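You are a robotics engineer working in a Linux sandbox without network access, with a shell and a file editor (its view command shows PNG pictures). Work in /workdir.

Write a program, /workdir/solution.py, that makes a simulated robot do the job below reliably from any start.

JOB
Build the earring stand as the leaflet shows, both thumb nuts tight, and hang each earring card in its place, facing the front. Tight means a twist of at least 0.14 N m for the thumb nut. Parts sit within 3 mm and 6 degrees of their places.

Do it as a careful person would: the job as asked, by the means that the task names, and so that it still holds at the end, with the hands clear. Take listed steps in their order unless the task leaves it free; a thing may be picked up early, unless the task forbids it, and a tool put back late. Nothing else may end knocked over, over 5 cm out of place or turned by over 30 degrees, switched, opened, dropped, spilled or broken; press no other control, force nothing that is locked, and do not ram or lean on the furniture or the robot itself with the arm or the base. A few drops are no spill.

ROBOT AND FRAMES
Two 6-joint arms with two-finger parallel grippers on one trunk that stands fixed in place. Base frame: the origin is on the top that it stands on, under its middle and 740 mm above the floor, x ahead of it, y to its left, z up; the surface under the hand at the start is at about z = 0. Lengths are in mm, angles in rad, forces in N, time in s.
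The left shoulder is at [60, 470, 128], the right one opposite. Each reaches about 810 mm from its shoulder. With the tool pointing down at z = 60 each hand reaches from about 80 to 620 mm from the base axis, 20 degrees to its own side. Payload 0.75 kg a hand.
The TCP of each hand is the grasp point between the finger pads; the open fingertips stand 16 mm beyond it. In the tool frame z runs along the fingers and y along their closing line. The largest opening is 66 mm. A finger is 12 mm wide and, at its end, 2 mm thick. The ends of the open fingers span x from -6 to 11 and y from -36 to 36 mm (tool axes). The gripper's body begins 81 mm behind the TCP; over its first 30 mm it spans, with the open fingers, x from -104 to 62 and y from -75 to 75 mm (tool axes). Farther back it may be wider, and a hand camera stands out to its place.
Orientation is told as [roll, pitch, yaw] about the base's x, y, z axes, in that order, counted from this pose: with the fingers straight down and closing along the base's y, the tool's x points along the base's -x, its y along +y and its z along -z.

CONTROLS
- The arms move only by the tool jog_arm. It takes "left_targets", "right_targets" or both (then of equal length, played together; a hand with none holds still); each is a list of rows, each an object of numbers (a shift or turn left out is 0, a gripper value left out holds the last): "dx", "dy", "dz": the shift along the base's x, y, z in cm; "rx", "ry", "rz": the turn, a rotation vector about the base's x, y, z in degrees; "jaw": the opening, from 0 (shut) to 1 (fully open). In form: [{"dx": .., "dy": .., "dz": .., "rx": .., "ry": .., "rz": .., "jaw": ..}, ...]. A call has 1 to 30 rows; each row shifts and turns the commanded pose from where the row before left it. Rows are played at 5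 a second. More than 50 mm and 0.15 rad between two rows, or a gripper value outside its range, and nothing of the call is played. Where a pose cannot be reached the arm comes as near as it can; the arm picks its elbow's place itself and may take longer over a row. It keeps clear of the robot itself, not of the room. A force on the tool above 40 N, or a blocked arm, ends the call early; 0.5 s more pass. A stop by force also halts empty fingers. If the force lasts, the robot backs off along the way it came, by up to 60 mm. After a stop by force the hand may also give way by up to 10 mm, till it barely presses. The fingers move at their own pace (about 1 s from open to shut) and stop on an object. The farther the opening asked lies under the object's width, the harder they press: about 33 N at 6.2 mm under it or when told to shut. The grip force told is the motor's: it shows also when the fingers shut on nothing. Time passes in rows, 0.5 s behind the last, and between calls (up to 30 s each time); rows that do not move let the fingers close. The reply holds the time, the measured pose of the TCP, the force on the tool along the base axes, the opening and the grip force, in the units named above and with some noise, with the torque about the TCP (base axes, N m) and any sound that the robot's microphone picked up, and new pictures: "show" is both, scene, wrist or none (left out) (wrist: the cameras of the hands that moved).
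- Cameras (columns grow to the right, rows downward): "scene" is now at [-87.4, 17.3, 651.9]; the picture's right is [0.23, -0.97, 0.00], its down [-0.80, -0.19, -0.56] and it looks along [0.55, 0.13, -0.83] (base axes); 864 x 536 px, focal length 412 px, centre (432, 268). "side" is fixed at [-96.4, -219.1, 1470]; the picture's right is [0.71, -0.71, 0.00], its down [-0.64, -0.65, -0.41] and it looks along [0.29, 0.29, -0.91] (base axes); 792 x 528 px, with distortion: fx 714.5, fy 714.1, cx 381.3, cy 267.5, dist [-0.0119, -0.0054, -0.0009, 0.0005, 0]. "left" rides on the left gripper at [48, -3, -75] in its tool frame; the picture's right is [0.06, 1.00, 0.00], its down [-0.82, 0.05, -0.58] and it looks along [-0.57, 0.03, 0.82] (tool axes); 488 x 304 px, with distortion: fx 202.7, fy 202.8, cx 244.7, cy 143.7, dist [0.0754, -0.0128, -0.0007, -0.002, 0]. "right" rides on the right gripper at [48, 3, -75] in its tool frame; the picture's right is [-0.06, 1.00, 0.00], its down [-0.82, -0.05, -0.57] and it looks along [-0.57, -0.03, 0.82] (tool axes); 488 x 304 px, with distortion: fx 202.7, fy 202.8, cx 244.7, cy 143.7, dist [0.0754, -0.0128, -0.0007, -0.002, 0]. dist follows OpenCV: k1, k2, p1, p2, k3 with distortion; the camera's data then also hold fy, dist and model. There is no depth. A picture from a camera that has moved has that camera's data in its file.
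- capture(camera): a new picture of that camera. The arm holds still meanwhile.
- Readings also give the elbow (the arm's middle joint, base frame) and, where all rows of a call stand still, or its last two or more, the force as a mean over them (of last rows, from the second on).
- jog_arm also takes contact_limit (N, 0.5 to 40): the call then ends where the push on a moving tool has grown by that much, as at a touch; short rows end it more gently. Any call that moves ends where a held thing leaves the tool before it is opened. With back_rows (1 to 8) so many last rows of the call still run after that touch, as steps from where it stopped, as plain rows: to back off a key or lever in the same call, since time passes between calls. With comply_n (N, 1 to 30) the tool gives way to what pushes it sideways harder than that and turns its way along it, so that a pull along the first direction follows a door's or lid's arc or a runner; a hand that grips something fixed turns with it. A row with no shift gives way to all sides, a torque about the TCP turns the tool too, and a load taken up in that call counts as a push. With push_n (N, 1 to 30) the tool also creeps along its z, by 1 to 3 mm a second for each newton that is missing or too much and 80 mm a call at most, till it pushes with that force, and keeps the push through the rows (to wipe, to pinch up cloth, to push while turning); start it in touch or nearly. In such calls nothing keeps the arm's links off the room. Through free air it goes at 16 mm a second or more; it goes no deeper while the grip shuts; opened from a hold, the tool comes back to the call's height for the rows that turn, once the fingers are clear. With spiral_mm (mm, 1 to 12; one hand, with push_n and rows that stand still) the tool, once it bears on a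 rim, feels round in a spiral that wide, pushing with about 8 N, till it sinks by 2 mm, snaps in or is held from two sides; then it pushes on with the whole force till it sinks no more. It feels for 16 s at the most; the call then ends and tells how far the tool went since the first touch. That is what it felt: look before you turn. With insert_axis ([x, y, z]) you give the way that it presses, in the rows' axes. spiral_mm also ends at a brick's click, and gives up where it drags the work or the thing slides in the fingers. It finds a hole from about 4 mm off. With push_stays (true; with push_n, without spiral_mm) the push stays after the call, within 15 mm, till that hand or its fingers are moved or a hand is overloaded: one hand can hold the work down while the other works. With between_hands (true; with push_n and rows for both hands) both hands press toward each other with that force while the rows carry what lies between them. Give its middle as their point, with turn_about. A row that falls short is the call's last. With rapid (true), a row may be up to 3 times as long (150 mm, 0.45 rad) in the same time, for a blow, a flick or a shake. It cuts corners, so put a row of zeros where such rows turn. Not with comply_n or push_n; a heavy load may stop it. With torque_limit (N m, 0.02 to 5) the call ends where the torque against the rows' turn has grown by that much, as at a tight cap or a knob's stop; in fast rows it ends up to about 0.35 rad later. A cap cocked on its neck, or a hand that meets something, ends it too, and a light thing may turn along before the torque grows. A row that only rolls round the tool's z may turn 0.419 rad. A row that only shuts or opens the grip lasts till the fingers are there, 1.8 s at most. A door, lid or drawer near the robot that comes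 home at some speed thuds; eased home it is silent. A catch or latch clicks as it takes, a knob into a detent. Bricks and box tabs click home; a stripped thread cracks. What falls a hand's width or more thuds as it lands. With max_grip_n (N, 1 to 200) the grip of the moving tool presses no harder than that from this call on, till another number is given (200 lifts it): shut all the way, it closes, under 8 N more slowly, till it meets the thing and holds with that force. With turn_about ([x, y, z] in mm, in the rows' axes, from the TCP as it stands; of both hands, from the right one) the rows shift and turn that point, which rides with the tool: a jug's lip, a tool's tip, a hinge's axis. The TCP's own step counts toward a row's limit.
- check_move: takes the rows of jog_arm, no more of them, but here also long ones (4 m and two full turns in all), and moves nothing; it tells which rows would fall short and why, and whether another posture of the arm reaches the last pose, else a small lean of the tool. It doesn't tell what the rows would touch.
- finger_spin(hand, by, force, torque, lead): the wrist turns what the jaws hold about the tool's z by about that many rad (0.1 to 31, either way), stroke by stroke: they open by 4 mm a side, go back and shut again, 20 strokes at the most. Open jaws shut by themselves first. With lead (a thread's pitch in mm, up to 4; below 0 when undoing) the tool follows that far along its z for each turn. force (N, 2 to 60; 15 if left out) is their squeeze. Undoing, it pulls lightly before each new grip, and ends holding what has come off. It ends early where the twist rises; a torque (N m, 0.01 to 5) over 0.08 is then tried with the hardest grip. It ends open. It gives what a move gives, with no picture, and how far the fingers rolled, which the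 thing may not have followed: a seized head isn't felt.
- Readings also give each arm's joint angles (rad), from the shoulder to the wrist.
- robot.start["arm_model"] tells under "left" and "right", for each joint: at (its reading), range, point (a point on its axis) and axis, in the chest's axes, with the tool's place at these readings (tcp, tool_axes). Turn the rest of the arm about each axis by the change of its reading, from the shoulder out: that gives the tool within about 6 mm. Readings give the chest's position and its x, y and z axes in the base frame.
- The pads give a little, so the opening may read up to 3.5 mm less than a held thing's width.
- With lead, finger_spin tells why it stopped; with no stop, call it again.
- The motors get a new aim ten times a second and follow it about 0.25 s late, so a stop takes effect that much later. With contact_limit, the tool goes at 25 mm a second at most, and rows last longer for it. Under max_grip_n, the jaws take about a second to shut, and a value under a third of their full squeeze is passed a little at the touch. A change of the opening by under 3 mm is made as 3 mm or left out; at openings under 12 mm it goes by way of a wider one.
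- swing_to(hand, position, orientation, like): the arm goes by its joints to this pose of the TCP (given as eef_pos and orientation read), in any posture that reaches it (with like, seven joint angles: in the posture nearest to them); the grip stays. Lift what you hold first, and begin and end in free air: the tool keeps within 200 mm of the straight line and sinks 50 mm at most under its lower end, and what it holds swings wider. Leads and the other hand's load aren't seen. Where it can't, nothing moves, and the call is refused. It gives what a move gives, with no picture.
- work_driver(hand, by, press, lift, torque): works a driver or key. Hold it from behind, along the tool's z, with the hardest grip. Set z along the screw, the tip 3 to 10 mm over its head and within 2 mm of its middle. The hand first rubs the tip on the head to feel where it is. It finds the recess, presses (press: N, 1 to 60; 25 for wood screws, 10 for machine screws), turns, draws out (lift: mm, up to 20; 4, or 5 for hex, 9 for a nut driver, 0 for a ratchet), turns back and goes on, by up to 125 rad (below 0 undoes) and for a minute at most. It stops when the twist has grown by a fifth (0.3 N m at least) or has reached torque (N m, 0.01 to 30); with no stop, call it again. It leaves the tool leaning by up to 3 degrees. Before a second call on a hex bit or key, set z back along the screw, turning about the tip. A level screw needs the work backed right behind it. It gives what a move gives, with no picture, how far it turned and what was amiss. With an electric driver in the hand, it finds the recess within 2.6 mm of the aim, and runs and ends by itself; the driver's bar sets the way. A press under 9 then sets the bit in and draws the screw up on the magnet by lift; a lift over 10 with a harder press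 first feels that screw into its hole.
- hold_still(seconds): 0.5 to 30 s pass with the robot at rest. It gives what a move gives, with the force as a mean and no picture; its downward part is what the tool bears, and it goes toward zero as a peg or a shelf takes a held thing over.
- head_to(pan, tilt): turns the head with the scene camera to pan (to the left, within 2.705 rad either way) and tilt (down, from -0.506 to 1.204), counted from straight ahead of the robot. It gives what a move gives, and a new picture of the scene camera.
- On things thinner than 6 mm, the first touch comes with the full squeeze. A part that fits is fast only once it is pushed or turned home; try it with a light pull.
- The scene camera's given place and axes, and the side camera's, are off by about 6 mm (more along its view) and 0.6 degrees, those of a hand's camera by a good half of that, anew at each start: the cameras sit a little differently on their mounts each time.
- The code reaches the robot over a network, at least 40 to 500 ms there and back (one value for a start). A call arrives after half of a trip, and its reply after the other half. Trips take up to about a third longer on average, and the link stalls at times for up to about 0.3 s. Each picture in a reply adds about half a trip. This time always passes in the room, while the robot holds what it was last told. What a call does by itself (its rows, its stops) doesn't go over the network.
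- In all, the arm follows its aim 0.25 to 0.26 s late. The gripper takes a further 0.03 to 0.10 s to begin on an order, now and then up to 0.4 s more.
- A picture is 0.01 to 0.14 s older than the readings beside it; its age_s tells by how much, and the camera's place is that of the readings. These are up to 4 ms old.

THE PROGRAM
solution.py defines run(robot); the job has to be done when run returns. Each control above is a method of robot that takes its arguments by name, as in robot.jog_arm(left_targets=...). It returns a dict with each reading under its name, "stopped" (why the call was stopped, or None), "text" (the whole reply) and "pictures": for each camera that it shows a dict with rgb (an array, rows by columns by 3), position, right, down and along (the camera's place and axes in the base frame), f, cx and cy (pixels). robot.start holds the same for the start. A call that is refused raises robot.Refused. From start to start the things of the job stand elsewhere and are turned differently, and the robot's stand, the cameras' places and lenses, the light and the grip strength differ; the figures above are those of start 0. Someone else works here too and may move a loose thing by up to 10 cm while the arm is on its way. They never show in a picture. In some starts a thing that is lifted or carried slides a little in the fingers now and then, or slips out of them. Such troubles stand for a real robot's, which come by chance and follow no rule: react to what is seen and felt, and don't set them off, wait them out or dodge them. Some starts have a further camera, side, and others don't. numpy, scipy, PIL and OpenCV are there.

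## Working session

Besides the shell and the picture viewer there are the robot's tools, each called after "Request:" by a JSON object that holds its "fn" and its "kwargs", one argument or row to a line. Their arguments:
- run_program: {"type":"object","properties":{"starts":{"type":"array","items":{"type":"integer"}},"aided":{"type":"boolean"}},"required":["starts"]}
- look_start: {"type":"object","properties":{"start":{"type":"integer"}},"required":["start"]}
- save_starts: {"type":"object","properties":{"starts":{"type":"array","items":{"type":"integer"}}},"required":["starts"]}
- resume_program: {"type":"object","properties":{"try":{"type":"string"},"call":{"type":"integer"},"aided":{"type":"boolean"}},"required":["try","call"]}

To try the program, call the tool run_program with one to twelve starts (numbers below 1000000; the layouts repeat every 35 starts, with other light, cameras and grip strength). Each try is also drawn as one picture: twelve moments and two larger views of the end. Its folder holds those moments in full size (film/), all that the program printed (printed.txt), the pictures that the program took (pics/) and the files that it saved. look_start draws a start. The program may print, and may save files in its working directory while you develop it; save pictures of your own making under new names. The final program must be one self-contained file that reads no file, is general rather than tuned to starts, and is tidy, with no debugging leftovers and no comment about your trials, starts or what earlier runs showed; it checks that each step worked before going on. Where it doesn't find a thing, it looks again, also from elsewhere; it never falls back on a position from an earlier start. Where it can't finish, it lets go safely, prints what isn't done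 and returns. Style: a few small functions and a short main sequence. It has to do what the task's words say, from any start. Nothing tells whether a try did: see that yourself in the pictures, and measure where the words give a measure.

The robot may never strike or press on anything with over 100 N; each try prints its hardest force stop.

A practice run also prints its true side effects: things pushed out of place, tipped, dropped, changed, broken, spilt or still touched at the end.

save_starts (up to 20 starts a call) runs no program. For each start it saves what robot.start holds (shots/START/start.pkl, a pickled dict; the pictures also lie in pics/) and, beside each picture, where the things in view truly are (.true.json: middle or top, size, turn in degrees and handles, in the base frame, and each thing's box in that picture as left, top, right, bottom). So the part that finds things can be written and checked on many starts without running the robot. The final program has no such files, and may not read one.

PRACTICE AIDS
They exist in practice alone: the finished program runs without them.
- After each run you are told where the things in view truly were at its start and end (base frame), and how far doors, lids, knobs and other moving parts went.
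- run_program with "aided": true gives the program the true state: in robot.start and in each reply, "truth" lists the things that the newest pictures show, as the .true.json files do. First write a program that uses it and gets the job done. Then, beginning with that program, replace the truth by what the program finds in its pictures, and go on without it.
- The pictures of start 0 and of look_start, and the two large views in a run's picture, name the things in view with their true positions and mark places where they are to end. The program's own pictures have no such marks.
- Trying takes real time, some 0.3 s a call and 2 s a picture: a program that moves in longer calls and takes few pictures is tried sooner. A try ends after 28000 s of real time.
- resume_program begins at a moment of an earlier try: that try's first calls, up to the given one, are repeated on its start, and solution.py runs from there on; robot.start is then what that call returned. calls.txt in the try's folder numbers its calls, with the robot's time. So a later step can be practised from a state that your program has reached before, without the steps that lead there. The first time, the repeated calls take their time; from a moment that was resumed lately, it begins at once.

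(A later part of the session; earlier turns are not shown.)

Request:
{"fn": "run_program", "kwargs": {
  "starts": [7,29,59,60,61,62,63,64,65,66,67,68],
  "aided": true
}}

```text
start 7: the program ran to its end; ended at 1260 s after 655 calls; force stops 0; side effects: none; picture: runs/046_start7/film.png
truly, at the start (base frame, mm): earring stand base middle [387.0, 196.0, 18.0], turned -87.0 degrees; stepped side middle [389.0, 507.0, 84.0], turned -86.0 degrees; stepped side middle [392.0, 467.0, 84.0], turned -86.0 degrees; card rail middle [391.0, 353.0, 32.0], turned 4.0 degrees; card rail middle [390.0, 379.0, 32.0], turned 4.0 degrees; card rail middle [388.0, 405.0, 32.0], turned 4.0 degrees; stall sign middle [386.0, 431.0, 45.0], turned 4.0 degrees; earring card middle [432.0, -20.0, 31.0], turned -87.0 degrees; earring card middle [373.0, 33.0, 31.0], turned -87.0 degrees; earring card middle [491.0, -73.0, 31.0], turned -87.0 degrees; earring card middle [379.0, -79.0, 31.0], turned -87.0 degrees; earring card middle [429.0, 36.0, 31.0], turned -87.0 degrees; earring card middle [488.0, -17.0, 31.0], turned -87.0 degrees; earring card middle [435.0, -76.0, 31.0], turned -87.0 degrees; earring card middle [376.0, -23.0, 31.0], turned -87.0 degrees; earring card middle [485.0, 39.0, 31.0], turned -87.0 degrees
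truly, at the end (base frame, mm): earring stand base middle [384.0, 198.0, 18.0], turned -88.0 degrees; stepped side middle [384.0, 283.0, 84.0], turned -88.0 degrees; stepped side middle [388.0, 113.0, 84.0], turned -88.0 degrees; card rail middle [360.0, 197.0, 74.0], turned 91.0 degrees; card rail middle [398.0, 199.0, 102.0], turned 91.0 degrees; card rail middle [435.0, 200.0, 130.0], turned -89.0 degrees; stall sign middle [462.0, 201.0, 171.0], turned -89.0 degrees; earring card middle [358.0, 249.0, 61.0], turned -89.0 degrees; earring card middle [434.0, 251.0, 117.0], turned -89.0 degrees; earring card middle [361.0, 145.0, 61.0], turned -89.0 degrees; earring card middle [396.0, 251.0, 89.0], turned -89.0 degrees; earring card middle [397.0, 198.0, 89.0], turned -89.0 degrees; earring card middle [399.0, 147.0, 89.0], turned -89.0 degrees; earring card middle [436.0, 148.0, 117.0], turned -89.0 degrees; earring card middle [435.0, 200.0, 117.0], turned -89.0 degrees; earring card middle [359.0, 197.0, 61.0], turned -89.0 degrees
['DONE', 'side 1.0/0 rail 1.0/0 sign 0.3/0 card 1.3/1']

start 29: the program ran to its end; ended at 1410 s after 740 calls; force stops 0; side effects: none; picture: runs/046_start29/film.png
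truly, at the start (base frame, mm): earring stand base middle [222.0, 176.0, 18.0], turned -172.0 degrees; stepped side middle [279.0, 501.0, 84.0], turned -91.0 degrees; stepped side middle [278.0, 461.0, 84.0], turned -91.0 degrees; card rail middle [268.0, 347.0, 32.0], turned -1.0 degrees; card rail middle [269.0, 373.0, 32.0], turned -1.0 degrees; card rail middle [269.0, 399.0, 32.0], turned -1.0 degrees; stall sign middle [269.0, 425.0, 45.0], turned -1.0 degrees; earring card middle [388.0, -45.0, 31.0], turned -85.0 degrees; earring card middle [328.0, 6.0, 31.0], turned -85.0 degrees; earring card middle [449.0, -97.0, 31.0], turned -85.0 degrees; earring card middle [337.0, -106.0, 31.0], turned -85.0 degrees; earring card middle [384.0, 10.0, 31.0], turned -85.0 degrees; earring card middle [444.0, -41.0, 31.0], turned -85.0 degrees; earring card middle [393.0, -101.0, 31.0], turned -85.0 degrees; earring card middle [333.0, -50.0, 31.0], turned -85.0 degrees; earring card middle [440.0, 15.0, 31.0], turned -85.0 degrees
truly, at the end (base frame, mm): earring stand base middle [221.0, 181.0, 18.0], turned -173.0 degrees; stepped side middle [306.0, 191.0, 84.0], turned -173.0 degrees; stepped side middle [137.0, 168.0, 84.0], turned -173.0 degrees; card rail middle [218.0, 206.0, 74.0], turned 8.0 degrees; card rail middle [223.0, 168.0, 102.0], turned 8.0 degrees; card rail middle [228.0, 130.0, 130.0], turned 8.0 degrees; stall sign middle [231.0, 104.0, 171.0], turned 8.0 degrees; earring card middle [269.0, 213.0, 61.0], turned -172.0 degrees; earring card middle [280.0, 138.0, 117.0], turned -172.0 degrees; earring card middle [166.0, 199.0, 61.0], turned -172.0 degrees; earring card middle [276.0, 175.0, 89.0], turned -172.0 degrees; earring card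 middle [223.0, 168.0, 89.0], turned -172.0 degrees; earring card middle [171.0, 161.0, 89.0], turned -172.0 degrees; earring card middle [176.0, 123.0, 117.0], turned -172.0 degrees; earring card middle [228.0, 131.0, 117.0], turned -172.0 degrees; earring card middle [216.0, 206.0, 61.0], turned -172.0 degrees
['2:the nut is not between the fingers', 'DONE', 'side 1.7/0 rail 1.2/0 sign 0.6/0 card 2.1/1']

start 59: the program ran to its end; ended at 1323 s after 724 calls; force stops 0; side effects: none; picture: runs/046_start59/film.png
truly, at the start (base frame, mm): earring stand base middle [363.0, 248.0, 18.0], turned -97.0 degrees; stepped side middle [312.0, 566.0, 84.0], turned -92.0 degrees; stepped side middle [310.0, 526.0, 84.0], turned -92.0 degrees; card rail middle [297.0, 413.0, 32.0], turned -2.0 degrees; card rail middle [298.0, 439.0, 32.0], turned -2.0 degrees; card rail middle [300.0, 465.0, 32.0], turned -2.0 degrees; stall sign middle [301.0, 491.0, 45.0], turned -2.0 degrees; earring card middle [381.0, 25.0, 31.0], turned -86.0 degrees; earring card middle [321.0, 77.0, 31.0], turned -86.0 degrees; earring card middle [441.0, -27.0, 31.0], turned -86.0 degrees; earring card middle [329.0, -35.0, 31.0], turned -86.0 degrees; earring card middle [377.0, 81.0, 31.0], turned -86.0 degrees; earring card middle [437.0, 28.0, 31.0], turned -86.0 degrees; earring card middle [385.0, -31.0, 31.0], turned -86.0 degrees; earring card middle [325.0, 21.0, 31.0], turned -86.0 degrees; earring card middle [433.0, 84.0, 31.0], turned -86.0 degrees
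truly, at the end (base frame, mm): earring stand base middle [361.0, 249.0, 18.0], turned -98.0 degrees; stepped side middle [375.0, 332.0, 84.0], turned -98.0 degrees; stepped side middle [350.0, 165.0, 84.0], turned -98.0 degrees; card rail middle [337.0, 253.0, 74.0], turned -98.0 degrees; card rail middle [375.0, 247.0, 102.0], turned -98.0 degrees; card rail middle [412.0, 241.0, 130.0], turned -98.0 degrees; stall sign middle [438.0, 238.0, 171.0], turned -98.0 degrees; earring card middle [345.0, 304.0, 61.0], turned -98.0 degrees; earring card middle [419.0, 291.0, 117.0], turned -98.0 degrees; earring card middle [329.0, 202.0, 61.0], turned -98.0 degrees; earring card middle [382.0, 297.0, 89.0], turned -98.0 degrees; earring card middle [374.0, 247.0, 89.0], turned -98.0 degrees; earring card middle [367.0, 195.0, 89.0], turned -98.0 degrees; earring card middle [404.0, 190.0, 117.0], turned -98.0 degrees; earring card middle [412.0, 241.0, 117.0], turned -98.0 degrees; earring card middle [337.0, 252.0, 61.0], turned -98.0 degrees
['DONE', 'side 1.2/0 rail 0.9/0 sign 0.3/0 card 2.3/1']

start 60: the program ran to its end; ended at 1414 s after 663 calls; force stops 0; side effects: none; picture: runs/046_start60/film.png
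truly, at the start (base frame, mm): earring stand base middle [383.0, 249.0, 18.0], turned -74.0 degrees; stepped side middle [326.0, 562.0, 84.0], turned -89.0 degrees; stepped side middle [327.0, 522.0, 84.0], turned -89.0 degrees; card rail middle [322.0, 408.0, 32.0], turned 1.0 degrees; card rail middle [321.0, 434.0, 32.0], turned 1.0 degrees; card rail middle [320.0, 460.0, 32.0], turned 1.0 degrees; stall sign middle [320.0, 486.0, 45.0], turned 1.0 degrees; earring card middle [424.0, -2.0, 31.0], turned -87.0 degrees; earring card middle [365.0, 51.0, 31.0], turned -87.0 degrees; earring card middle [482.0, -55.0, 31.0], turned -87.0 degrees; earring card middle [370.0, -61.0, 31.0], turned -87.0 degrees; earring card middle [421.0, 54.0, 31.0], turned -87.0 degrees; earring card middle [479.0, 0.0, 31.0], turned -87.0 degrees; earring card middle [426.0, -58.0, 31.0], turned -87.0 degrees; earring card middle [368.0, -5.0, 31.0], turned -87.0 degrees; earring card middle [477.0, 56.0, 31.0], turned -87.0 degrees
truly, at the end (base frame, mm): earring stand base middle [381.0, 247.0, 18.0], turned -74.0 degrees; stepped side middle [360.0, 329.0, 84.0], turned -74.0 degrees; stepped side middle [407.0, 167.0, 84.0], turned -74.0 degrees; card rail middle [358.0, 240.0, 74.0], turned -74.0 degrees; card rail middle [395.0, 251.0, 102.0], turned -74.0 degrees; card rail middle [431.0, 262.0, 130.0], turned -74.0 degrees; stall sign middle [456.0, 269.0, 171.0], turned -74.0 degrees; earring card middle [344.0, 290.0, 61.0], turned -74.0 degrees; earring card middle [417.0, 311.0, 117.0], turned -74.0 degrees; earring card middle [373.0, 191.0, 61.0], turned -74.0 degrees; earring card middle [380.0, 301.0, 89.0], turned -74.0 degrees; earring card middle [395.0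, 251.0, 89.0], turned -74.0 degrees; earring card middle [409.0, 202.0, 89.0], turned -74.0 degrees; earring card middle [445.0, 213.0, 117.0], turned -74.0 degrees; earring card middle [431.0, 261.0, 117.0], turned -74.0 degrees; earring card middle [358.0, 240.0, 61.0], turned -74.0 degrees
['2:a nut is not where it was', 'DONE', 'side 1.3/0 rail 0.7/0 sign 0.5/0 card 1.8/3']

start 61: the program ran to its end; ended at 1282 s after 644 calls; force stops 0; side effects: none; picture: runs/046_start61/film.png
truly, at the start (base frame, mm): earring stand base middle [381.0, 183.0, 18.0], turned -89.0 degrees; stepped side middle [384.0, 498.0, 84.0], turned -86.0 degrees; stepped side middle [387.0, 458.0, 84.0], turned -86.0 degrees; card rail middle [388.0, 343.0, 32.0], turned 4.0 degrees; card rail middle [386.0, 369.0, 32.0], turned 4.0 degrees; card rail middle [384.0, 395.0, 32.0], turned 4.0 degrees; stall sign middle [382.0, 421.0, 45.0], turned 4.0 degrees; earring card middle [405.0, -49.0, 31.0], turned -92.0 degrees; earring card middle [351.0, 9.0, 31.0], turned -92.0 degrees; earring card middle [459.0, -107.0, 31.0], turned -92.0 degrees; earring card middle [347.0, -103.0, 31.0], turned -92.0 degrees; earring card middle [407.0, 7.0, 31.0], turned -92.0 degrees; earring card middle [461.0, -51.0, 31.0], turned -92.0 degrees; earring card middle [403.0, -105.0, 31.0], turned -92.0 degrees; earring card middle [349.0, -47.0, 31.0], turned -92.0 degrees; earring card middle [463.0, 5.0, 31.0], turned -92.0 degrees
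truly, at the end (base frame, mm): earring stand base middle [375.0, 181.0, 18.0], turned -87.0 degrees; stepped side middle [371.0, 266.0, 84.0], turned -86.0 degrees; stepped side middle [381.0, 96.0, 84.0], turned -86.0 degrees; card rail middle [350.0, 179.0, 74.0], turned 93.0 degrees; card rail middle [388.0, 182.0, 102.0], turned -87.0 degrees; card rail middle [427.0, 184.0, 130.0], turned -87.0 degrees; stall sign middle [452.0, 186.0, 171.0], turned -87.0 degrees; earring card middle [347.0, 230.0, 61.0], turned -87.0 degrees; earring card middle [423.0, 235.0, 117.0], turned -87.0 degrees; earring card middle [353.0, 128.0, 61.0], turned -87.0 degrees; earring card middle [385.0, 232.0, 89.0], turned -87.0 degrees; earring card middle [388.0, 181.0, 89.0], turned -87.0 degrees; earring card middle [391.0, 129.0, 89.0], turned -87.0 degrees; earring card middle [429.0, 132.0, 117.0], turned -87.0 degrees; earring card middle [426.0, 184.0, 117.0], turned -86.0 degrees; earring card middle [350.0, 178.0, 61.0], turned -87.0 degrees
['DONE', 'side 1.5/0 rail 1.3/0 sign 1.3/0 card 1.8/2']

start 62: the program ran to its end; ended at 1216 s after 667 calls; force stops 0; side effects: none; picture: runs/046_start62/film.png
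truly, at the start (base frame, mm): earring stand base middle [215.0, 179.0, 18.0], turned -4.0 degrees; stepped side middle [382.0, 498.0, 84.0], turned -74.0 degrees; stepped side middle [393.0, 459.0, 84.0], turned -74.0 degrees; card rail middle [416.0, 347.0, 32.0], turned 16.0 degrees; card rail middle [409.0, 373.0, 32.0], turned 16.0 degrees; card rail middle [402.0, 398.0, 32.0], turned 16.0 degrees; stall sign middle [395.0, 423.0, 45.0], turned 16.0 degrees; earring card middle [405.0, -16.0, 31.0], turned -92.0 degrees; earring card middle [351.0, 42.0, 31.0], turned -92.0 degrees; earring card middle [459.0, -74.0, 31.0], turned -92.0 degrees; earring card middle [347.0, -70.0, 31.0], turned -92.0 degrees; earring card middle [407.0, 40.0, 31.0], turned -92.0 degrees; earring card middle [461.0, -18.0, 31.0], turned -92.0 degrees; earring card middle [403.0, -72.0, 31.0], turned -92.0 degrees; earring card middle [349.0, -14.0, 31.0], turned -92.0 degrees; earring card middle [463.0, 38.0, 31.0], turned -92.0 degrees
truly, at the end (base frame, mm): earring stand base middle [220.0, 189.0, 18.0], turned -3.0 degrees; stepped side middle [135.0, 194.0, 84.0], turned -2.0 degrees; stepped side middle [305.0, 187.0, 84.0], turned -2.0 degrees; card rail middle [219.0, 164.0, 74.0], turned -2.0 degrees; card rail middle [221.0, 202.0, 102.0], turned -2.0 degrees; card rail middle [222.0, 240.0, 130.0], turned -2.0 degrees; stall sign middle [223.0, 266.0, 171.0], turned -2.0 degrees; earring card middle [168.0, 166.0, 61.0], turned -2.0 degrees; earring card middle [169.0, 242.0, 117.0], turned -2.0 degrees; earring card middle [270.0, 162.0, 61.0], turned -2.0 degrees; earring card middle [170.0, 204.0, 89.0], turned -2.0 degrees; earring card middle [220.0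, 202.0, 89.0], turned -2.0 degrees; earring card middle [272.0, 200.0, 89.0], turned -2.0 degrees; earring card middle [273.0, 238.0, 117.0], turned -2.0 degrees; earring card middle [222.0, 240.0, 117.0], turned -2.0 degrees; earring card middle [218.0, 164.0, 61.0], turned -2.0 degrees
['DONE', 'side 1.5/0 rail 1.2/0 sign 1.4/0 card 2.1/1']

start 63: the program ran to its end; ended at 1600 s after 689 calls; force stops 0; side effects: none; picture: runs/046_start63/film.png
truly, at the start (base frame, mm): earring stand base middle [277.0, 191.0, 18.0], turned 89.0 degrees; stepped side middle [332.0, 507.0, 84.0], turned -82.0 degrees; stepped side middle [337.0, 467.0, 84.0], turned -82.0 degrees; card rail middle [344.0, 353.0, 32.0], turned 8.0 degrees; card rail middle [341.0, 379.0, 32.0], turned 8.0 degrees; card rail middle [337.0, 405.0, 32.0], turned 8.0 degrees; stall sign middle [334.0, 430.0, 45.0], turned 8.0 degrees; earring card middle [412.0, -29.0, 31.0], turned -85.0 degrees; earring card middle [351.0, 22.0, 31.0], turned -85.0 degrees; earring card middle [473.0, -79.0, 31.0], turned -85.0 degrees; earring card middle [361.0, -89.0, 31.0], turned -85.0 degrees; earring card middle [407.0, 27.0, 31.0], turned -85.0 degrees; earring card middle [468.0, -24.0, 31.0], turned -85.0 degrees; earring card middle [417.0, -84.0, 31.0], turned -85.0 degrees; earring card middle [356.0, -34.0, 31.0], turned -85.0 degrees; earring card middle [463.0, 32.0, 31.0], turned -85.0 degrees
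truly, at the end (base frame, mm): earring stand base middle [272.0, 200.0, 18.0], turned 90.0 degrees; stepped side middle [271.0, 115.0, 84.0], turned 90.0 degrees; stepped side middle [270.0, 285.0, 84.0], turned 91.0 degrees; card rail middle [297.0, 200.0, 74.0], turned -90.0 degrees; card rail middle [259.0, 200.0, 102.0], turned -90.0 degrees; card rail middle [221.0, 200.0, 130.0], turned -90.0 degrees; stall sign middle [194.0, 200.0, 171.0], turned -90.0 degrees; earring card middle [297.0, 148.0, 61.0], turned 90.0 degrees; earring card middle [221.0, 147.0, 117.0], turned 90.0 degrees; earring card middle [297.0, 252.0, 61.0], turned 90.0 degrees; earring card middle [259.0, 148.0, 89.0], turned 90.0 degrees; earring card middle [259.0, 201.0, 89.0], turned 90.0 degrees; earring card middle [259.0, 251.0, 89.0], turned 90.0 degrees; earring card middle [221.0, 252.0, 117.0], turned 90.0 degrees; earring card middle [221.0, 199.0, 117.0], turned 90.0 degrees; earring card middle [297.0, 200.0, 61.0], turned 90.0 degrees
['22:the pink card is not where it was', 'DONE', 'side 1.0/0 rail 1.0/0 sign 0.0/0 card 1.1/2']

start 64: the program ran to its end; ended at 1407 s after 761 calls; force stops 0; side effects: none; picture: runs/046_start64/film.png
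truly, at the start (base frame, mm): earring stand base middle [222.0, 176.0, 18.0], turned -172.0 degrees; stepped side middle [279.0, 501.0, 84.0], turned -91.0 degrees; stepped side middle [278.0, 461.0, 84.0], turned -91.0 degrees; card rail middle [268.0, 347.0, 32.0], turned -1.0 degrees; card rail middle [269.0, 373.0, 32.0], turned -1.0 degrees; card rail middle [269.0, 399.0, 32.0], turned -1.0 degrees; stall sign middle [269.0, 425.0, 45.0], turned -1.0 degrees; earring card middle [388.0, -45.0, 31.0], turned -85.0 degrees; earring card middle [328.0, 6.0, 31.0], turned -85.0 degrees; earring card middle [449.0, -97.0, 31.0], turned -85.0 degrees; earring card middle [337.0, -106.0, 31.0], turned -85.0 degrees; earring card middle [384.0, 10.0, 31.0], turned -85.0 degrees; earring card middle [444.0, -41.0, 31.0], turned -85.0 degrees; earring card middle [393.0, -101.0, 31.0], turned -85.0 degrees; earring card middle [333.0, -50.0, 31.0], turned -85.0 degrees; earring card middle [440.0, 15.0, 31.0], turned -85.0 degrees
truly, at the end (base frame, mm): earring stand base middle [221.0, 177.0, 18.0], turned -172.0 degrees; stepped side middle [305.0, 186.0, 84.0], turned -172.0 degrees; stepped side middle [137.0, 163.0, 84.0], turned -172.0 degrees; card rail middle [217.0, 201.0, 74.0], turned 8.0 degrees; card rail middle [222.0, 163.0, 102.0], turned 8.0 degrees; card rail middle [227.0, 125.0, 130.0], turned 8.0 degrees; stall sign middle [231.0, 100.0, 171.0], turned 8.0 degrees; earring card middle [269.0, 208.0, 61.0], turned -172.0 degrees; earring card middle [278.0, 133.0, 117.0], turned -172.0 degrees; earring card middle [166.0, 194.0, 61.0], turned -172.0 degrees; earring card middle [274.0, 170.0, 89.0], turned -172.0 degrees; earring card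 middle [221.0, 163.0, 89.0], turned -172.0 degrees; earring card middle [171.0, 156.0, 89.0], turned -172.0 degrees; earring card middle [176.0, 119.0, 117.0], turned -172.0 degrees; earring card middle [228.0, 126.0, 117.0], turned -172.0 degrees; earring card middle [217.0, 201.0, 61.0], turned -172.0 degrees
['DONE', 'side 1.0/0 rail 1.3/0 sign 0.9/0 card 2.0/1']

start 65: the program ran to its end; ended at 1840 s after 887 calls; force stops 0; side effects: none; picture: runs/046_start65/film.png
truly, at the start (base frame, mm): earring stand base middle [416.0, 218.0, 18.0], turned -93.0 degrees; stepped side middle [321.0, 522.0, 84.0], turned -87.0 degrees; stepped side middle [323.0, 482.0, 84.0], turned -87.0 degrees; card rail middle [320.0, 368.0, 32.0], turned 3.0 degrees; card rail middle [319.0, 394.0, 32.0], turned 3.0 degrees; card rail middle [317.0, 420.0, 32.0], turned 3.0 degrees; stall sign middle [316.0, 446.0, 45.0], turned 3.0 degrees; earring card middle [403.0, -10.0, 31.0], turned -87.0 degrees; earring card middle [344.0, 44.0, 31.0], turned -87.0 degrees; earring card middle [461.0, -63.0, 31.0], turned -87.0 degrees; earring card middle [350.0, -68.0, 31.0], turned -87.0 degrees; earring card middle [400.0, 46.0, 31.0], turned -87.0 degrees; earring card middle [459.0, -7.0, 31.0], turned -87.0 degrees; earring card middle [406.0, -66.0, 31.0], turned -87.0 degrees; earring card middle [347.0, -12.0, 31.0], turned -87.0 degrees; earring card middle [456.0, 49.0, 31.0], turned -87.0 degrees
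truly, at the end (base frame, mm): earring stand base middle [412.0, 218.0, 18.0], turned -92.0 degrees; stepped side middle [417.0, 303.0, 84.0], turned -92.0 degrees; stepped side middle [409.0, 133.0, 84.0], turned -92.0 degrees; card rail middle [387.0, 219.0, 74.0], turned -93.0 degrees; card rail middle [425.0, 218.0, 102.0], turned -93.0 degrees; card rail middle [463.0, 217.0, 130.0], turned -93.0 degrees; stall sign middle [489.0, 215.0, 171.0], turned -93.0 degrees; earring card middle [389.0, 272.0, 61.0], turned -93.0 degrees; earring card middle [465.0, 268.0, 117.0], turned -93.0 degrees; earring card middle [385.0, 168.0, 61.0], turned -93.0 degrees; earring card middle [427.0, 269.0, 89.0], turned -93.0 degrees; earring card middle [425.0, 216.0, 89.0], turned -93.0 degrees; earring card middle [422.0, 165.0, 89.0], turned -93.0 degrees; earring card middle [461.0, 164.0, 117.0], turned -93.0 degrees; earring card middle [463.0, 215.0, 117.0], turned -93.0 degrees; earring card middle [387.0, 218.0, 61.0], turned -93.0 degrees
['DONE', 'side 2.0/0 rail 1.3/0 sign 1.0/0 card 1.8/4']

start 66: the program ran to its end; ended at 1813 s after 859 calls; force stops 0; side effects: none; picture: runs/046_start66/film.png
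truly, at the start (base frame, mm): earring stand base middle [389.0, 212.0, 18.0], turned -91.0 degrees; stepped side middle [311.0, 512.0, 84.0], turned -90.0 degrees; stepped side middle [311.0, 472.0, 84.0], turned -90.0 degrees; card rail middle [302.0, 358.0, 32.0], turned 0.0 degrees; card rail middle [302.0, 384.0, 32.0], turned 0.0 degrees; card rail middle [302.0, 410.0, 32.0], turned 0.0 degrees; stall sign middle [302.0, 436.0, 45.0], turned 0.0 degrees; earring card middle [420.0, -42.0, 31.0], turned -91.0 degrees; earring card middle [364.0, 15.0, 31.0], turned -91.0 degrees; earring card middle [475.0, -99.0, 31.0], turned -91.0 degrees; earring card middle [363.0, -97.0, 31.0], turned -91.0 degrees; earring card middle [420.0, 14.0, 31.0], turned -91.0 degrees; earring card middle [476.0, -43.0, 31.0], turned -91.0 degrees; earring card middle [419.0, -98.0, 31.0], turned -91.0 degrees; earring card middle [364.0, -41.0, 31.0], turned -91.0 degrees; earring card middle [476.0, 13.0, 31.0], turned -91.0 degrees
truly, at the end (base frame, mm): earring stand base middle [386.0, 208.0, 18.0], turned -89.0 degrees; stepped side middle [386.0, 293.0, 84.0], turned -89.0 degrees; stepped side middle [389.0, 123.0, 84.0], turned -89.0 degrees; card rail middle [361.0, 208.0, 74.0], turned -89.0 degrees; card rail middle [399.0, 208.0, 102.0], turned -89.0 degrees; card rail middle [437.0, 209.0, 130.0], turned -89.0 degrees; stall sign middle [463.0, 210.0, 171.0], turned -89.0 degrees; earring card middle [360.0, 260.0, 61.0], turned -89.0 degrees; earring card middle [436.0, 262.0, 117.0], turned -89.0 degrees; earring card middle [362.0, 156.0, 61.0], turned -89.0 degrees; earring card middle [398.0, 261.0, 89.0], turned -89.0 degrees; earring card middle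 [399.0, 208.0, 89.0], turned -89.0 degrees; earring card middle [400.0, 156.0, 89.0], turned -89.0 degrees; earring card middle [438.0, 157.0, 117.0], turned -89.0 degrees; earring card middle [437.0, 208.0, 117.0], turned -89.0 degrees; earring card middle [361.0, 207.0, 61.0], turned -89.0 degrees
['2:a nut is not where it was', '3:a nut is not where it was', 'DONE', 'side 0.5/0 rail 1.1/0 sign 1.2/0 card 1.3/3']

start 67: the program ran to its end; ended at 1278 s after 703 calls; force stops 0; side effects: none; picture: runs/046_start67/film.png
truly, at the start (base frame, mm): earring stand base middle [363.0, 191.0, 18.0], turned -99.0 degrees; stepped side middle [367.0, 510.0, 84.0], turned -93.0 degrees; stepped side middle [365.0, 470.0, 84.0], turned -93.0 degrees; card rail middle [351.0, 357.0, 32.0], turned -3.0 degrees; card rail middle [352.0, 383.0, 32.0], turned -3.0 degrees; card rail middle [353.0, 409.0, 32.0], turned -3.0 degrees; stall sign middle [355.0, 435.0, 45.0], turned -3.0 degrees; earring card middle [442.0, -37.0, 31.0], turned -92.0 degrees; earring card middle [388.0, 21.0, 31.0], turned -92.0 degrees; earring card middle [497.0, -94.0, 31.0], turned -92.0 degrees; earring card middle [385.0, -91.0, 31.0], turned -92.0 degrees; earring card middle [444.0, 19.0, 31.0], turned -92.0 degrees; earring card middle [498.0, -38.0, 31.0], turned -92.0 degrees; earring card middle [441.0, -93.0, 31.0], turned -92.0 degrees; earring card middle [386.0, -35.0, 31.0], turned -92.0 degrees; earring card middle [500.0, 18.0, 31.0], turned -92.0 degrees
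truly, at the end (base frame, mm): earring stand base middle [354.0, 192.0, 18.0], turned -100.0 degrees; stepped side middle [371.0, 275.0, 84.0], turned -100.0 degrees; stepped side middle [341.0, 108.0, 84.0], turned -100.0 degrees; card rail middle [330.0, 196.0, 74.0], turned -100.0 degrees; card rail middle [368.0, 189.0, 102.0], turned -100.0 degrees; card rail middle [405.0, 183.0, 130.0], turned -100.0 degrees; stall sign middle [430.0, 178.0, 171.0], turned -100.0 degrees; earring card middle [339.0, 248.0, 61.0], turned -100.0 degrees; earring card middle [413.0, 233.0, 117.0], turned -100.0 degrees; earring card middle [320.0, 144.0, 61.0], turned -100.0 degrees; earring card middle [376.0, 240.0, 89.0], turned -100.0 degrees; earring card middle [367.0, 189.0, 89.0], turned -100.0 degrees; earring card middle [358.0, 138.0, 89.0], turned -100.0 degrees; earring card middle [396.0, 131.0, 117.0], turned -100.0 degrees; earring card middle [405.0, 183.0, 117.0], turned -100.0 degrees; earring card middle [330.0, 196.0, 61.0], turned -100.0 degrees
['DONE', 'side 0.5/0 rail 0.6/2 sign 0.9/0 card 1.5/3']

start 68: the program ran to its end; ended at 1532 s after 755 calls; force stops 0; side effects: none; picture: runs/046_start68/film.png
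truly, at the start (base frame, mm): earring stand base middle [371.0, 191.0, 18.0], turned -99.0 degrees; stepped side middle [395.0, 504.0, 84.0], turned -98.0 degrees; stepped side middle [389.0, 464.0, 84.0], turned -98.0 degrees; card rail middle [366.0, 352.0, 32.0], turned -8.0 degrees; card rail middle [370.0, 378.0, 32.0], turned -8.0 degrees; card rail middle [373.0, 404.0, 32.0], turned -8.0 degrees; stall sign middle [377.0, 430.0, 45.0], turned -8.0 degrees; earring card middle [431.0, -54.0, 31.0], turned -90.0 degrees; earring card middle [375.0, 1.0, 31.0], turned -90.0 degrees; earring card middle [488.0, -110.0, 31.0], turned -90.0 degrees; earring card middle [376.0, -111.0, 31.0], turned -90.0 degrees; earring card middle [431.0, 2.0, 31.0], turned -90.0 degrees; earring card middle [487.0, -54.0, 31.0], turned -90.0 degrees; earring card middle [432.0, -110.0, 31.0], turned -90.0 degrees; earring card middle [375.0, -55.0, 31.0], turned -90.0 degrees; earring card middle [487.0, 2.0, 31.0], turned -90.0 degrees
truly, at the end (base frame, mm): earring stand base middle [370.0, 191.0, 18.0], turned -100.0 degrees; stepped side middle [386.0, 274.0, 84.0], turned -99.0 degrees; stepped side middle [358.0, 106.0, 84.0], turned -99.0 degrees; card rail middle [347.0, 195.0, 74.0], turned -100.0 degrees; card rail middle [384.0, 188.0, 102.0], turned -100.0 degrees; card rail middle [421.0, 182.0, 130.0], turned -100.0 degrees; stall sign middle [447.0, 178.0, 171.0], turned -100.0 degrees; earring card middle [355.0, 246.0, 61.0], turned -100.0 degrees; earring card middle [430.0, 233.0, 117.0], turned -100.0 degrees; earring card middle [338.0, 144.0, 61.0], turned -100.0 degrees; earring card middle [392.0, 239.0, 89.0], turned -100.0 degrees; earring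 card middle [383.0, 187.0, 89.0], turned -100.0 degrees; earring card middle [375.0, 136.0, 89.0], turned -100.0 degrees; earring card middle [412.0, 129.0, 117.0], turned -100.0 degrees; earring card middle [421.0, 181.0, 117.0], turned -100.0 degrees; earring card middle [346.0, 195.0, 61.0], turned -100.0 degrees
['2:a nut is not where it was', 'DONE', 'side 1.2/0 rail 0.7/0 sign 0.6/0 card 1.9/2']
```

```bash
cd /workdir && ls && wc -l src/*.py
```

```text
__pycache__
a51.pkl
b51.pkl
basefits.pkl
batch.py
build.py
cal0.py
cal1.py
cal2.py
cal3.py
cal4.py
cal5.py
cal6.py
carderr.py
cardtr.py
dev.py
devcell.py
devrun.py
drops.py
dropset.py
dropview.py
exlib.py
exp.py
exp40.py
exp_pull.py
exp_resign.py
exp_tilt.py
exp_vise.py
far.txt
found.pkl
found_far.pkl
found_gt.pkl
fr1.py
fr2.py
fr3.py
fr4.py
fr5.py
fr6.py
gather.py
geo.py
gt.pkl
judge.py
lay.py
layouts.pkl
lg.py
lifts.py
mkgt.py
mock.py
mont.py
names.py
nutset.py
obs0.pkl
ov.py
pics
rackfit.pkl
runs
shots
simlay.py
slides.py
sol.sh
solution.py
solution_041.py
src
src_032
src_034
src_036
src_038
src_039
src_042
start0
sub.py
t1.py
t10.py
t11.py
t12.py
t13.py
t14.py
t15.py
t16.py
t17.py
t18.py
t19.py
t2.py
t20.py
t21.py
t22.py
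t3.py
t30.py
t31.py
t32.py
t33.py
t34.py
t35.py
t4.py
t40.py
t41.py
t42.py
t5.py
t50.py
t51.py
t52.py
t6.py
t60.py
t61.py
t62.py
t63.py
t7.py
t70.py
t71.py
t72.py
t73.py
t74.py
t75.py
t8.py
t9.py
tilth.py
tilts.py
tr.py
trayerr.py
v
zoom.py
zt.py
   125 src/a_geom.py
   102 src/b_parts.py
   185 src/c_view.py
    71 src/c_wsearch.py
   194 src/d_arm.py
    78 src/e_world.py
   240 src/f_cell.py
   103 src/g_survey.py
    45 src/h_sides.py
   120 src/i_nuts.py
   106 src/j_bars.py
    75 src/k_tray.py
    88 src/l_cards.py
   208 src/m_search.py
   189 src/n_vise.py
   168 src/p_main.py
  2097 total
```

```bash
cd /workdir && cp -r src src_046 && cat build.py && cat sol.sh && cat src/p_main.py
```

```text
"joins src/*.py into solution.py"
import glob,sys
parts=[open(f).read().strip('\n') for f in sorted(glob.glob('/workdir/src/[a-z]_*.py')) if not any(k in f for k in sys.argv[1:])]
open('/workdir/solution.py','w').write('\n\n\n'.join(parts)+'\n')
#!/bin/bash
# sol.sh "args of main" [module]
cat > /workdir/solution.py <<X
import sys; sys.path.insert(0,'/workdir')
from ${2:-devcell} import main
def run(robot): main(robot$1)
X
# ---------------------------------------------------------------- the job

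def fit_side(cell, side, x):
    bring_upright(cell, side)
    if side.frame != "tool":
        take_side(cell, side)
        park_vise(cell)
    seat_side(cell, side, x)


def fit_nut(cell, nut, x):
    if nut.frame != "stand":
        bring_upright(cell, nut)
        if nut.frame != "tool":
            take_nut(cell, nut)
        start_nut(cell, nut, x)
    if not tighten_nut(cell, nut, x):
        print("Not done: a thumb nut slips in the fingers before it is tight")


def fit_bar(cell, bar):
    for _ in range(4):
        bring_upright(cell, bar)
        if bar.frame != "tool":
            bar.at, grip, bar.seat = bar_grip(cell, bar)
            take_bar(cell, bar, grip)
            park_vise(cell)
        seat_bar(cell, bar)
        if bar_is_seated(cell, bar):
            return
    raise Trouble(f"the {bar.name} does not sit in both notches")


def fit_card(cell, card):
    for _ in range(5):
        bring_upright(cell, card)
        if card.frame != "tool":
            take_card(cell, card, card_grip(cell, card))
            park_vise(cell)
        hang_card(cell, card)
        cell.track("stand")
        if card_is_hung(cell, card, 1.7):
            return
    raise Trouble(f"the {card.name} card does not hang in its place")


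def straighten_row(cell, cards, depth=4):
    for card in cards:
        set_card_back(cell, card, depth)


def check_row(cell, cards):
    """Sees to it that a row of cards hangs in place and straight."""
    for depth in (5.5, 7, 7, 7):
        amiss, leans = stray_cards(cell, cards), [tilt(card.at) for card in cards]
        if not amiss and np.median(leans) < 3.5 and max(leans) < 5.5:
            return
        for card in amiss:
            attempt(cell, fit_card, card)
        straighten_row(cell, cards, depth)
    print("Not done: a row of cards may not hang straight")


def check_sign(cell, sign):
    """Sees to it that the sign is upright and down in its notches."""
    if sign.frame != "stand" or sign.sought_at is not None:
        fit_bar(cell, sign)
    for _ in range(5):
        erect = sign_is_upright(cell, sign)
        if not erect:
            straighten_sign(cell, sign)
        if not bar_is_seated(cell, sign):
            fit_bar(cell, sign)
        elif erect:
            return
    print("Not done: the sign may not stand upright")


def regroup(cell, part, again):
    """After a trouble: looks round, and notes whether the part has to be sought or to be gripped anew."""
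    here = cell.world.where()[:3, 3]
    if part and part.frame == "tool" and cell.arm.width < 0.5:
        part.frame, part.at = part.taken_from
        back = cell.middle(part) - here
        part.sought_at = here + unit(back) * min(norm(back), 110)
    cell.go(cell.world.where() @ pose((0, 0, -25)))
    cell.right.grip(0 if cell.right.width < 10 else cell.right.width)
    if 0.5 < cell.right.width < 10:
        look_closely(cell, part, [])
        return
    cell.look()
    if not cell.held() or vise_is_out(cell) or cell.observe("stand", 1.5) < 0.45:
        cell.travel(pose(MIDAIR) @ DOWN)
        park_vise(cell)
        look_round(cell)
    if not part or part.sought_at is not None or (part.name, part.frame) == ("nut", "stand"):
        return
    if part.frame != "tool" and (again or part.frame not in World.FLAT):
        part.sought_at = cell.middle(part)
    elif again and not part.askew:
        part.askew = True
        if part.name != "nut":
            find_vise(cell, passing(part, inv(part.at), cell.arm.width)[2])


class Failure(Exception):
    """A step has been tried as often as is of use."""


def attempt(cell, step, *arguments):
    """Does a step; after a trouble, takes stock and tries again."""
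    part = arguments[0] if arguments and isinstance(arguments[0], Part) else None
    for k in range(6):
        try:
            if k:
                regroup(cell, part, k > 1)
            return step(cell, *arguments)
        except (Trouble, cell.robot.Refused) as trouble:
            reason = trouble
            print("Trouble:", trouble)
    raise Failure(reason)


def let_go(cell):
    """Puts down what the hands hold and takes them out of the way."""
    for part in cell.held():
        set_down(cell, part)
    cell.travel(pose(ASIDE) @ DOWN, jaw=66)
    if 0.5 < cell.right.width < 10:
        cell.right.swing(pose((220, -20, 230)) @ DOWN, None)
        cell.right.send([row(np.r_[0, 0, -10, 0, 0, 0])] * 20, contact_limit=4)
        cell.right.grip(66)
        clear_view(cell.right, PARKED)
    park_vise(cell)


def steps(cell):
    """The job in the leaflet's order: what each step is called, its function and its arguments."""
    sides, sign, cards = (SIDE_X, -SIDE_X), cell.named("sign")[0], {colour: cell.named(colour) for colour in CARDS}
    bars = cell.named("rail") + [sign]
    rows = {k: [cards[colour].pop(0) for colour in CARD_ROWS[k]] for k in (2, 1, 0)}
    job = [*[("a side", fit_side, side, x) for side, x in zip(cell.named("side"), sides)],
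           *[("a thumb nut", fit_nut, nut, x) for nut, x in zip(cell.named("nut"), sides)],
           *[("a " + bar.name, fit_bar, bar) for bar in bars], ("fetching the tray", fetch_tray)]
    for bar, (y, z) in zip(bars, NOTCHES):
        bar.seat = pose((0, y, TOP + z - 14))
    for k, hung in rows.items():
        for column, card in enumerate(hung):
            card.seat = card_seat(column, k)
            job.append((f"a {card.name} card", fit_card, card))
        job += [("straightening a row", straighten_row, hung), ("checking a row", check_row, hung)]
        job += [("checking the sign", check_sign, sign)] * (k == 2)
    job += [("putting the tray back", return_tray), *[("checking a row", check_row, rows[k]) for k in (2, 1)]]
    return job + [("checking the sign", check_sign, sign), ("clearing the hands", let_go)]


def run(robot):
    cell, job = Cell(robot), [("the whole job",)]
    try:
        survey(cell)
        job = steps(cell)
        while job:
            attempt(cell, *job[0][1:])
            job.pop(0)
    except (Trouble, Failure, robot.Refused) as reason:
        print(f"Not done: {', '.join(step[0] for step in job)} ({reason})")
        with suppress(Trouble, robot.Refused):
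            let_go(cell)
```

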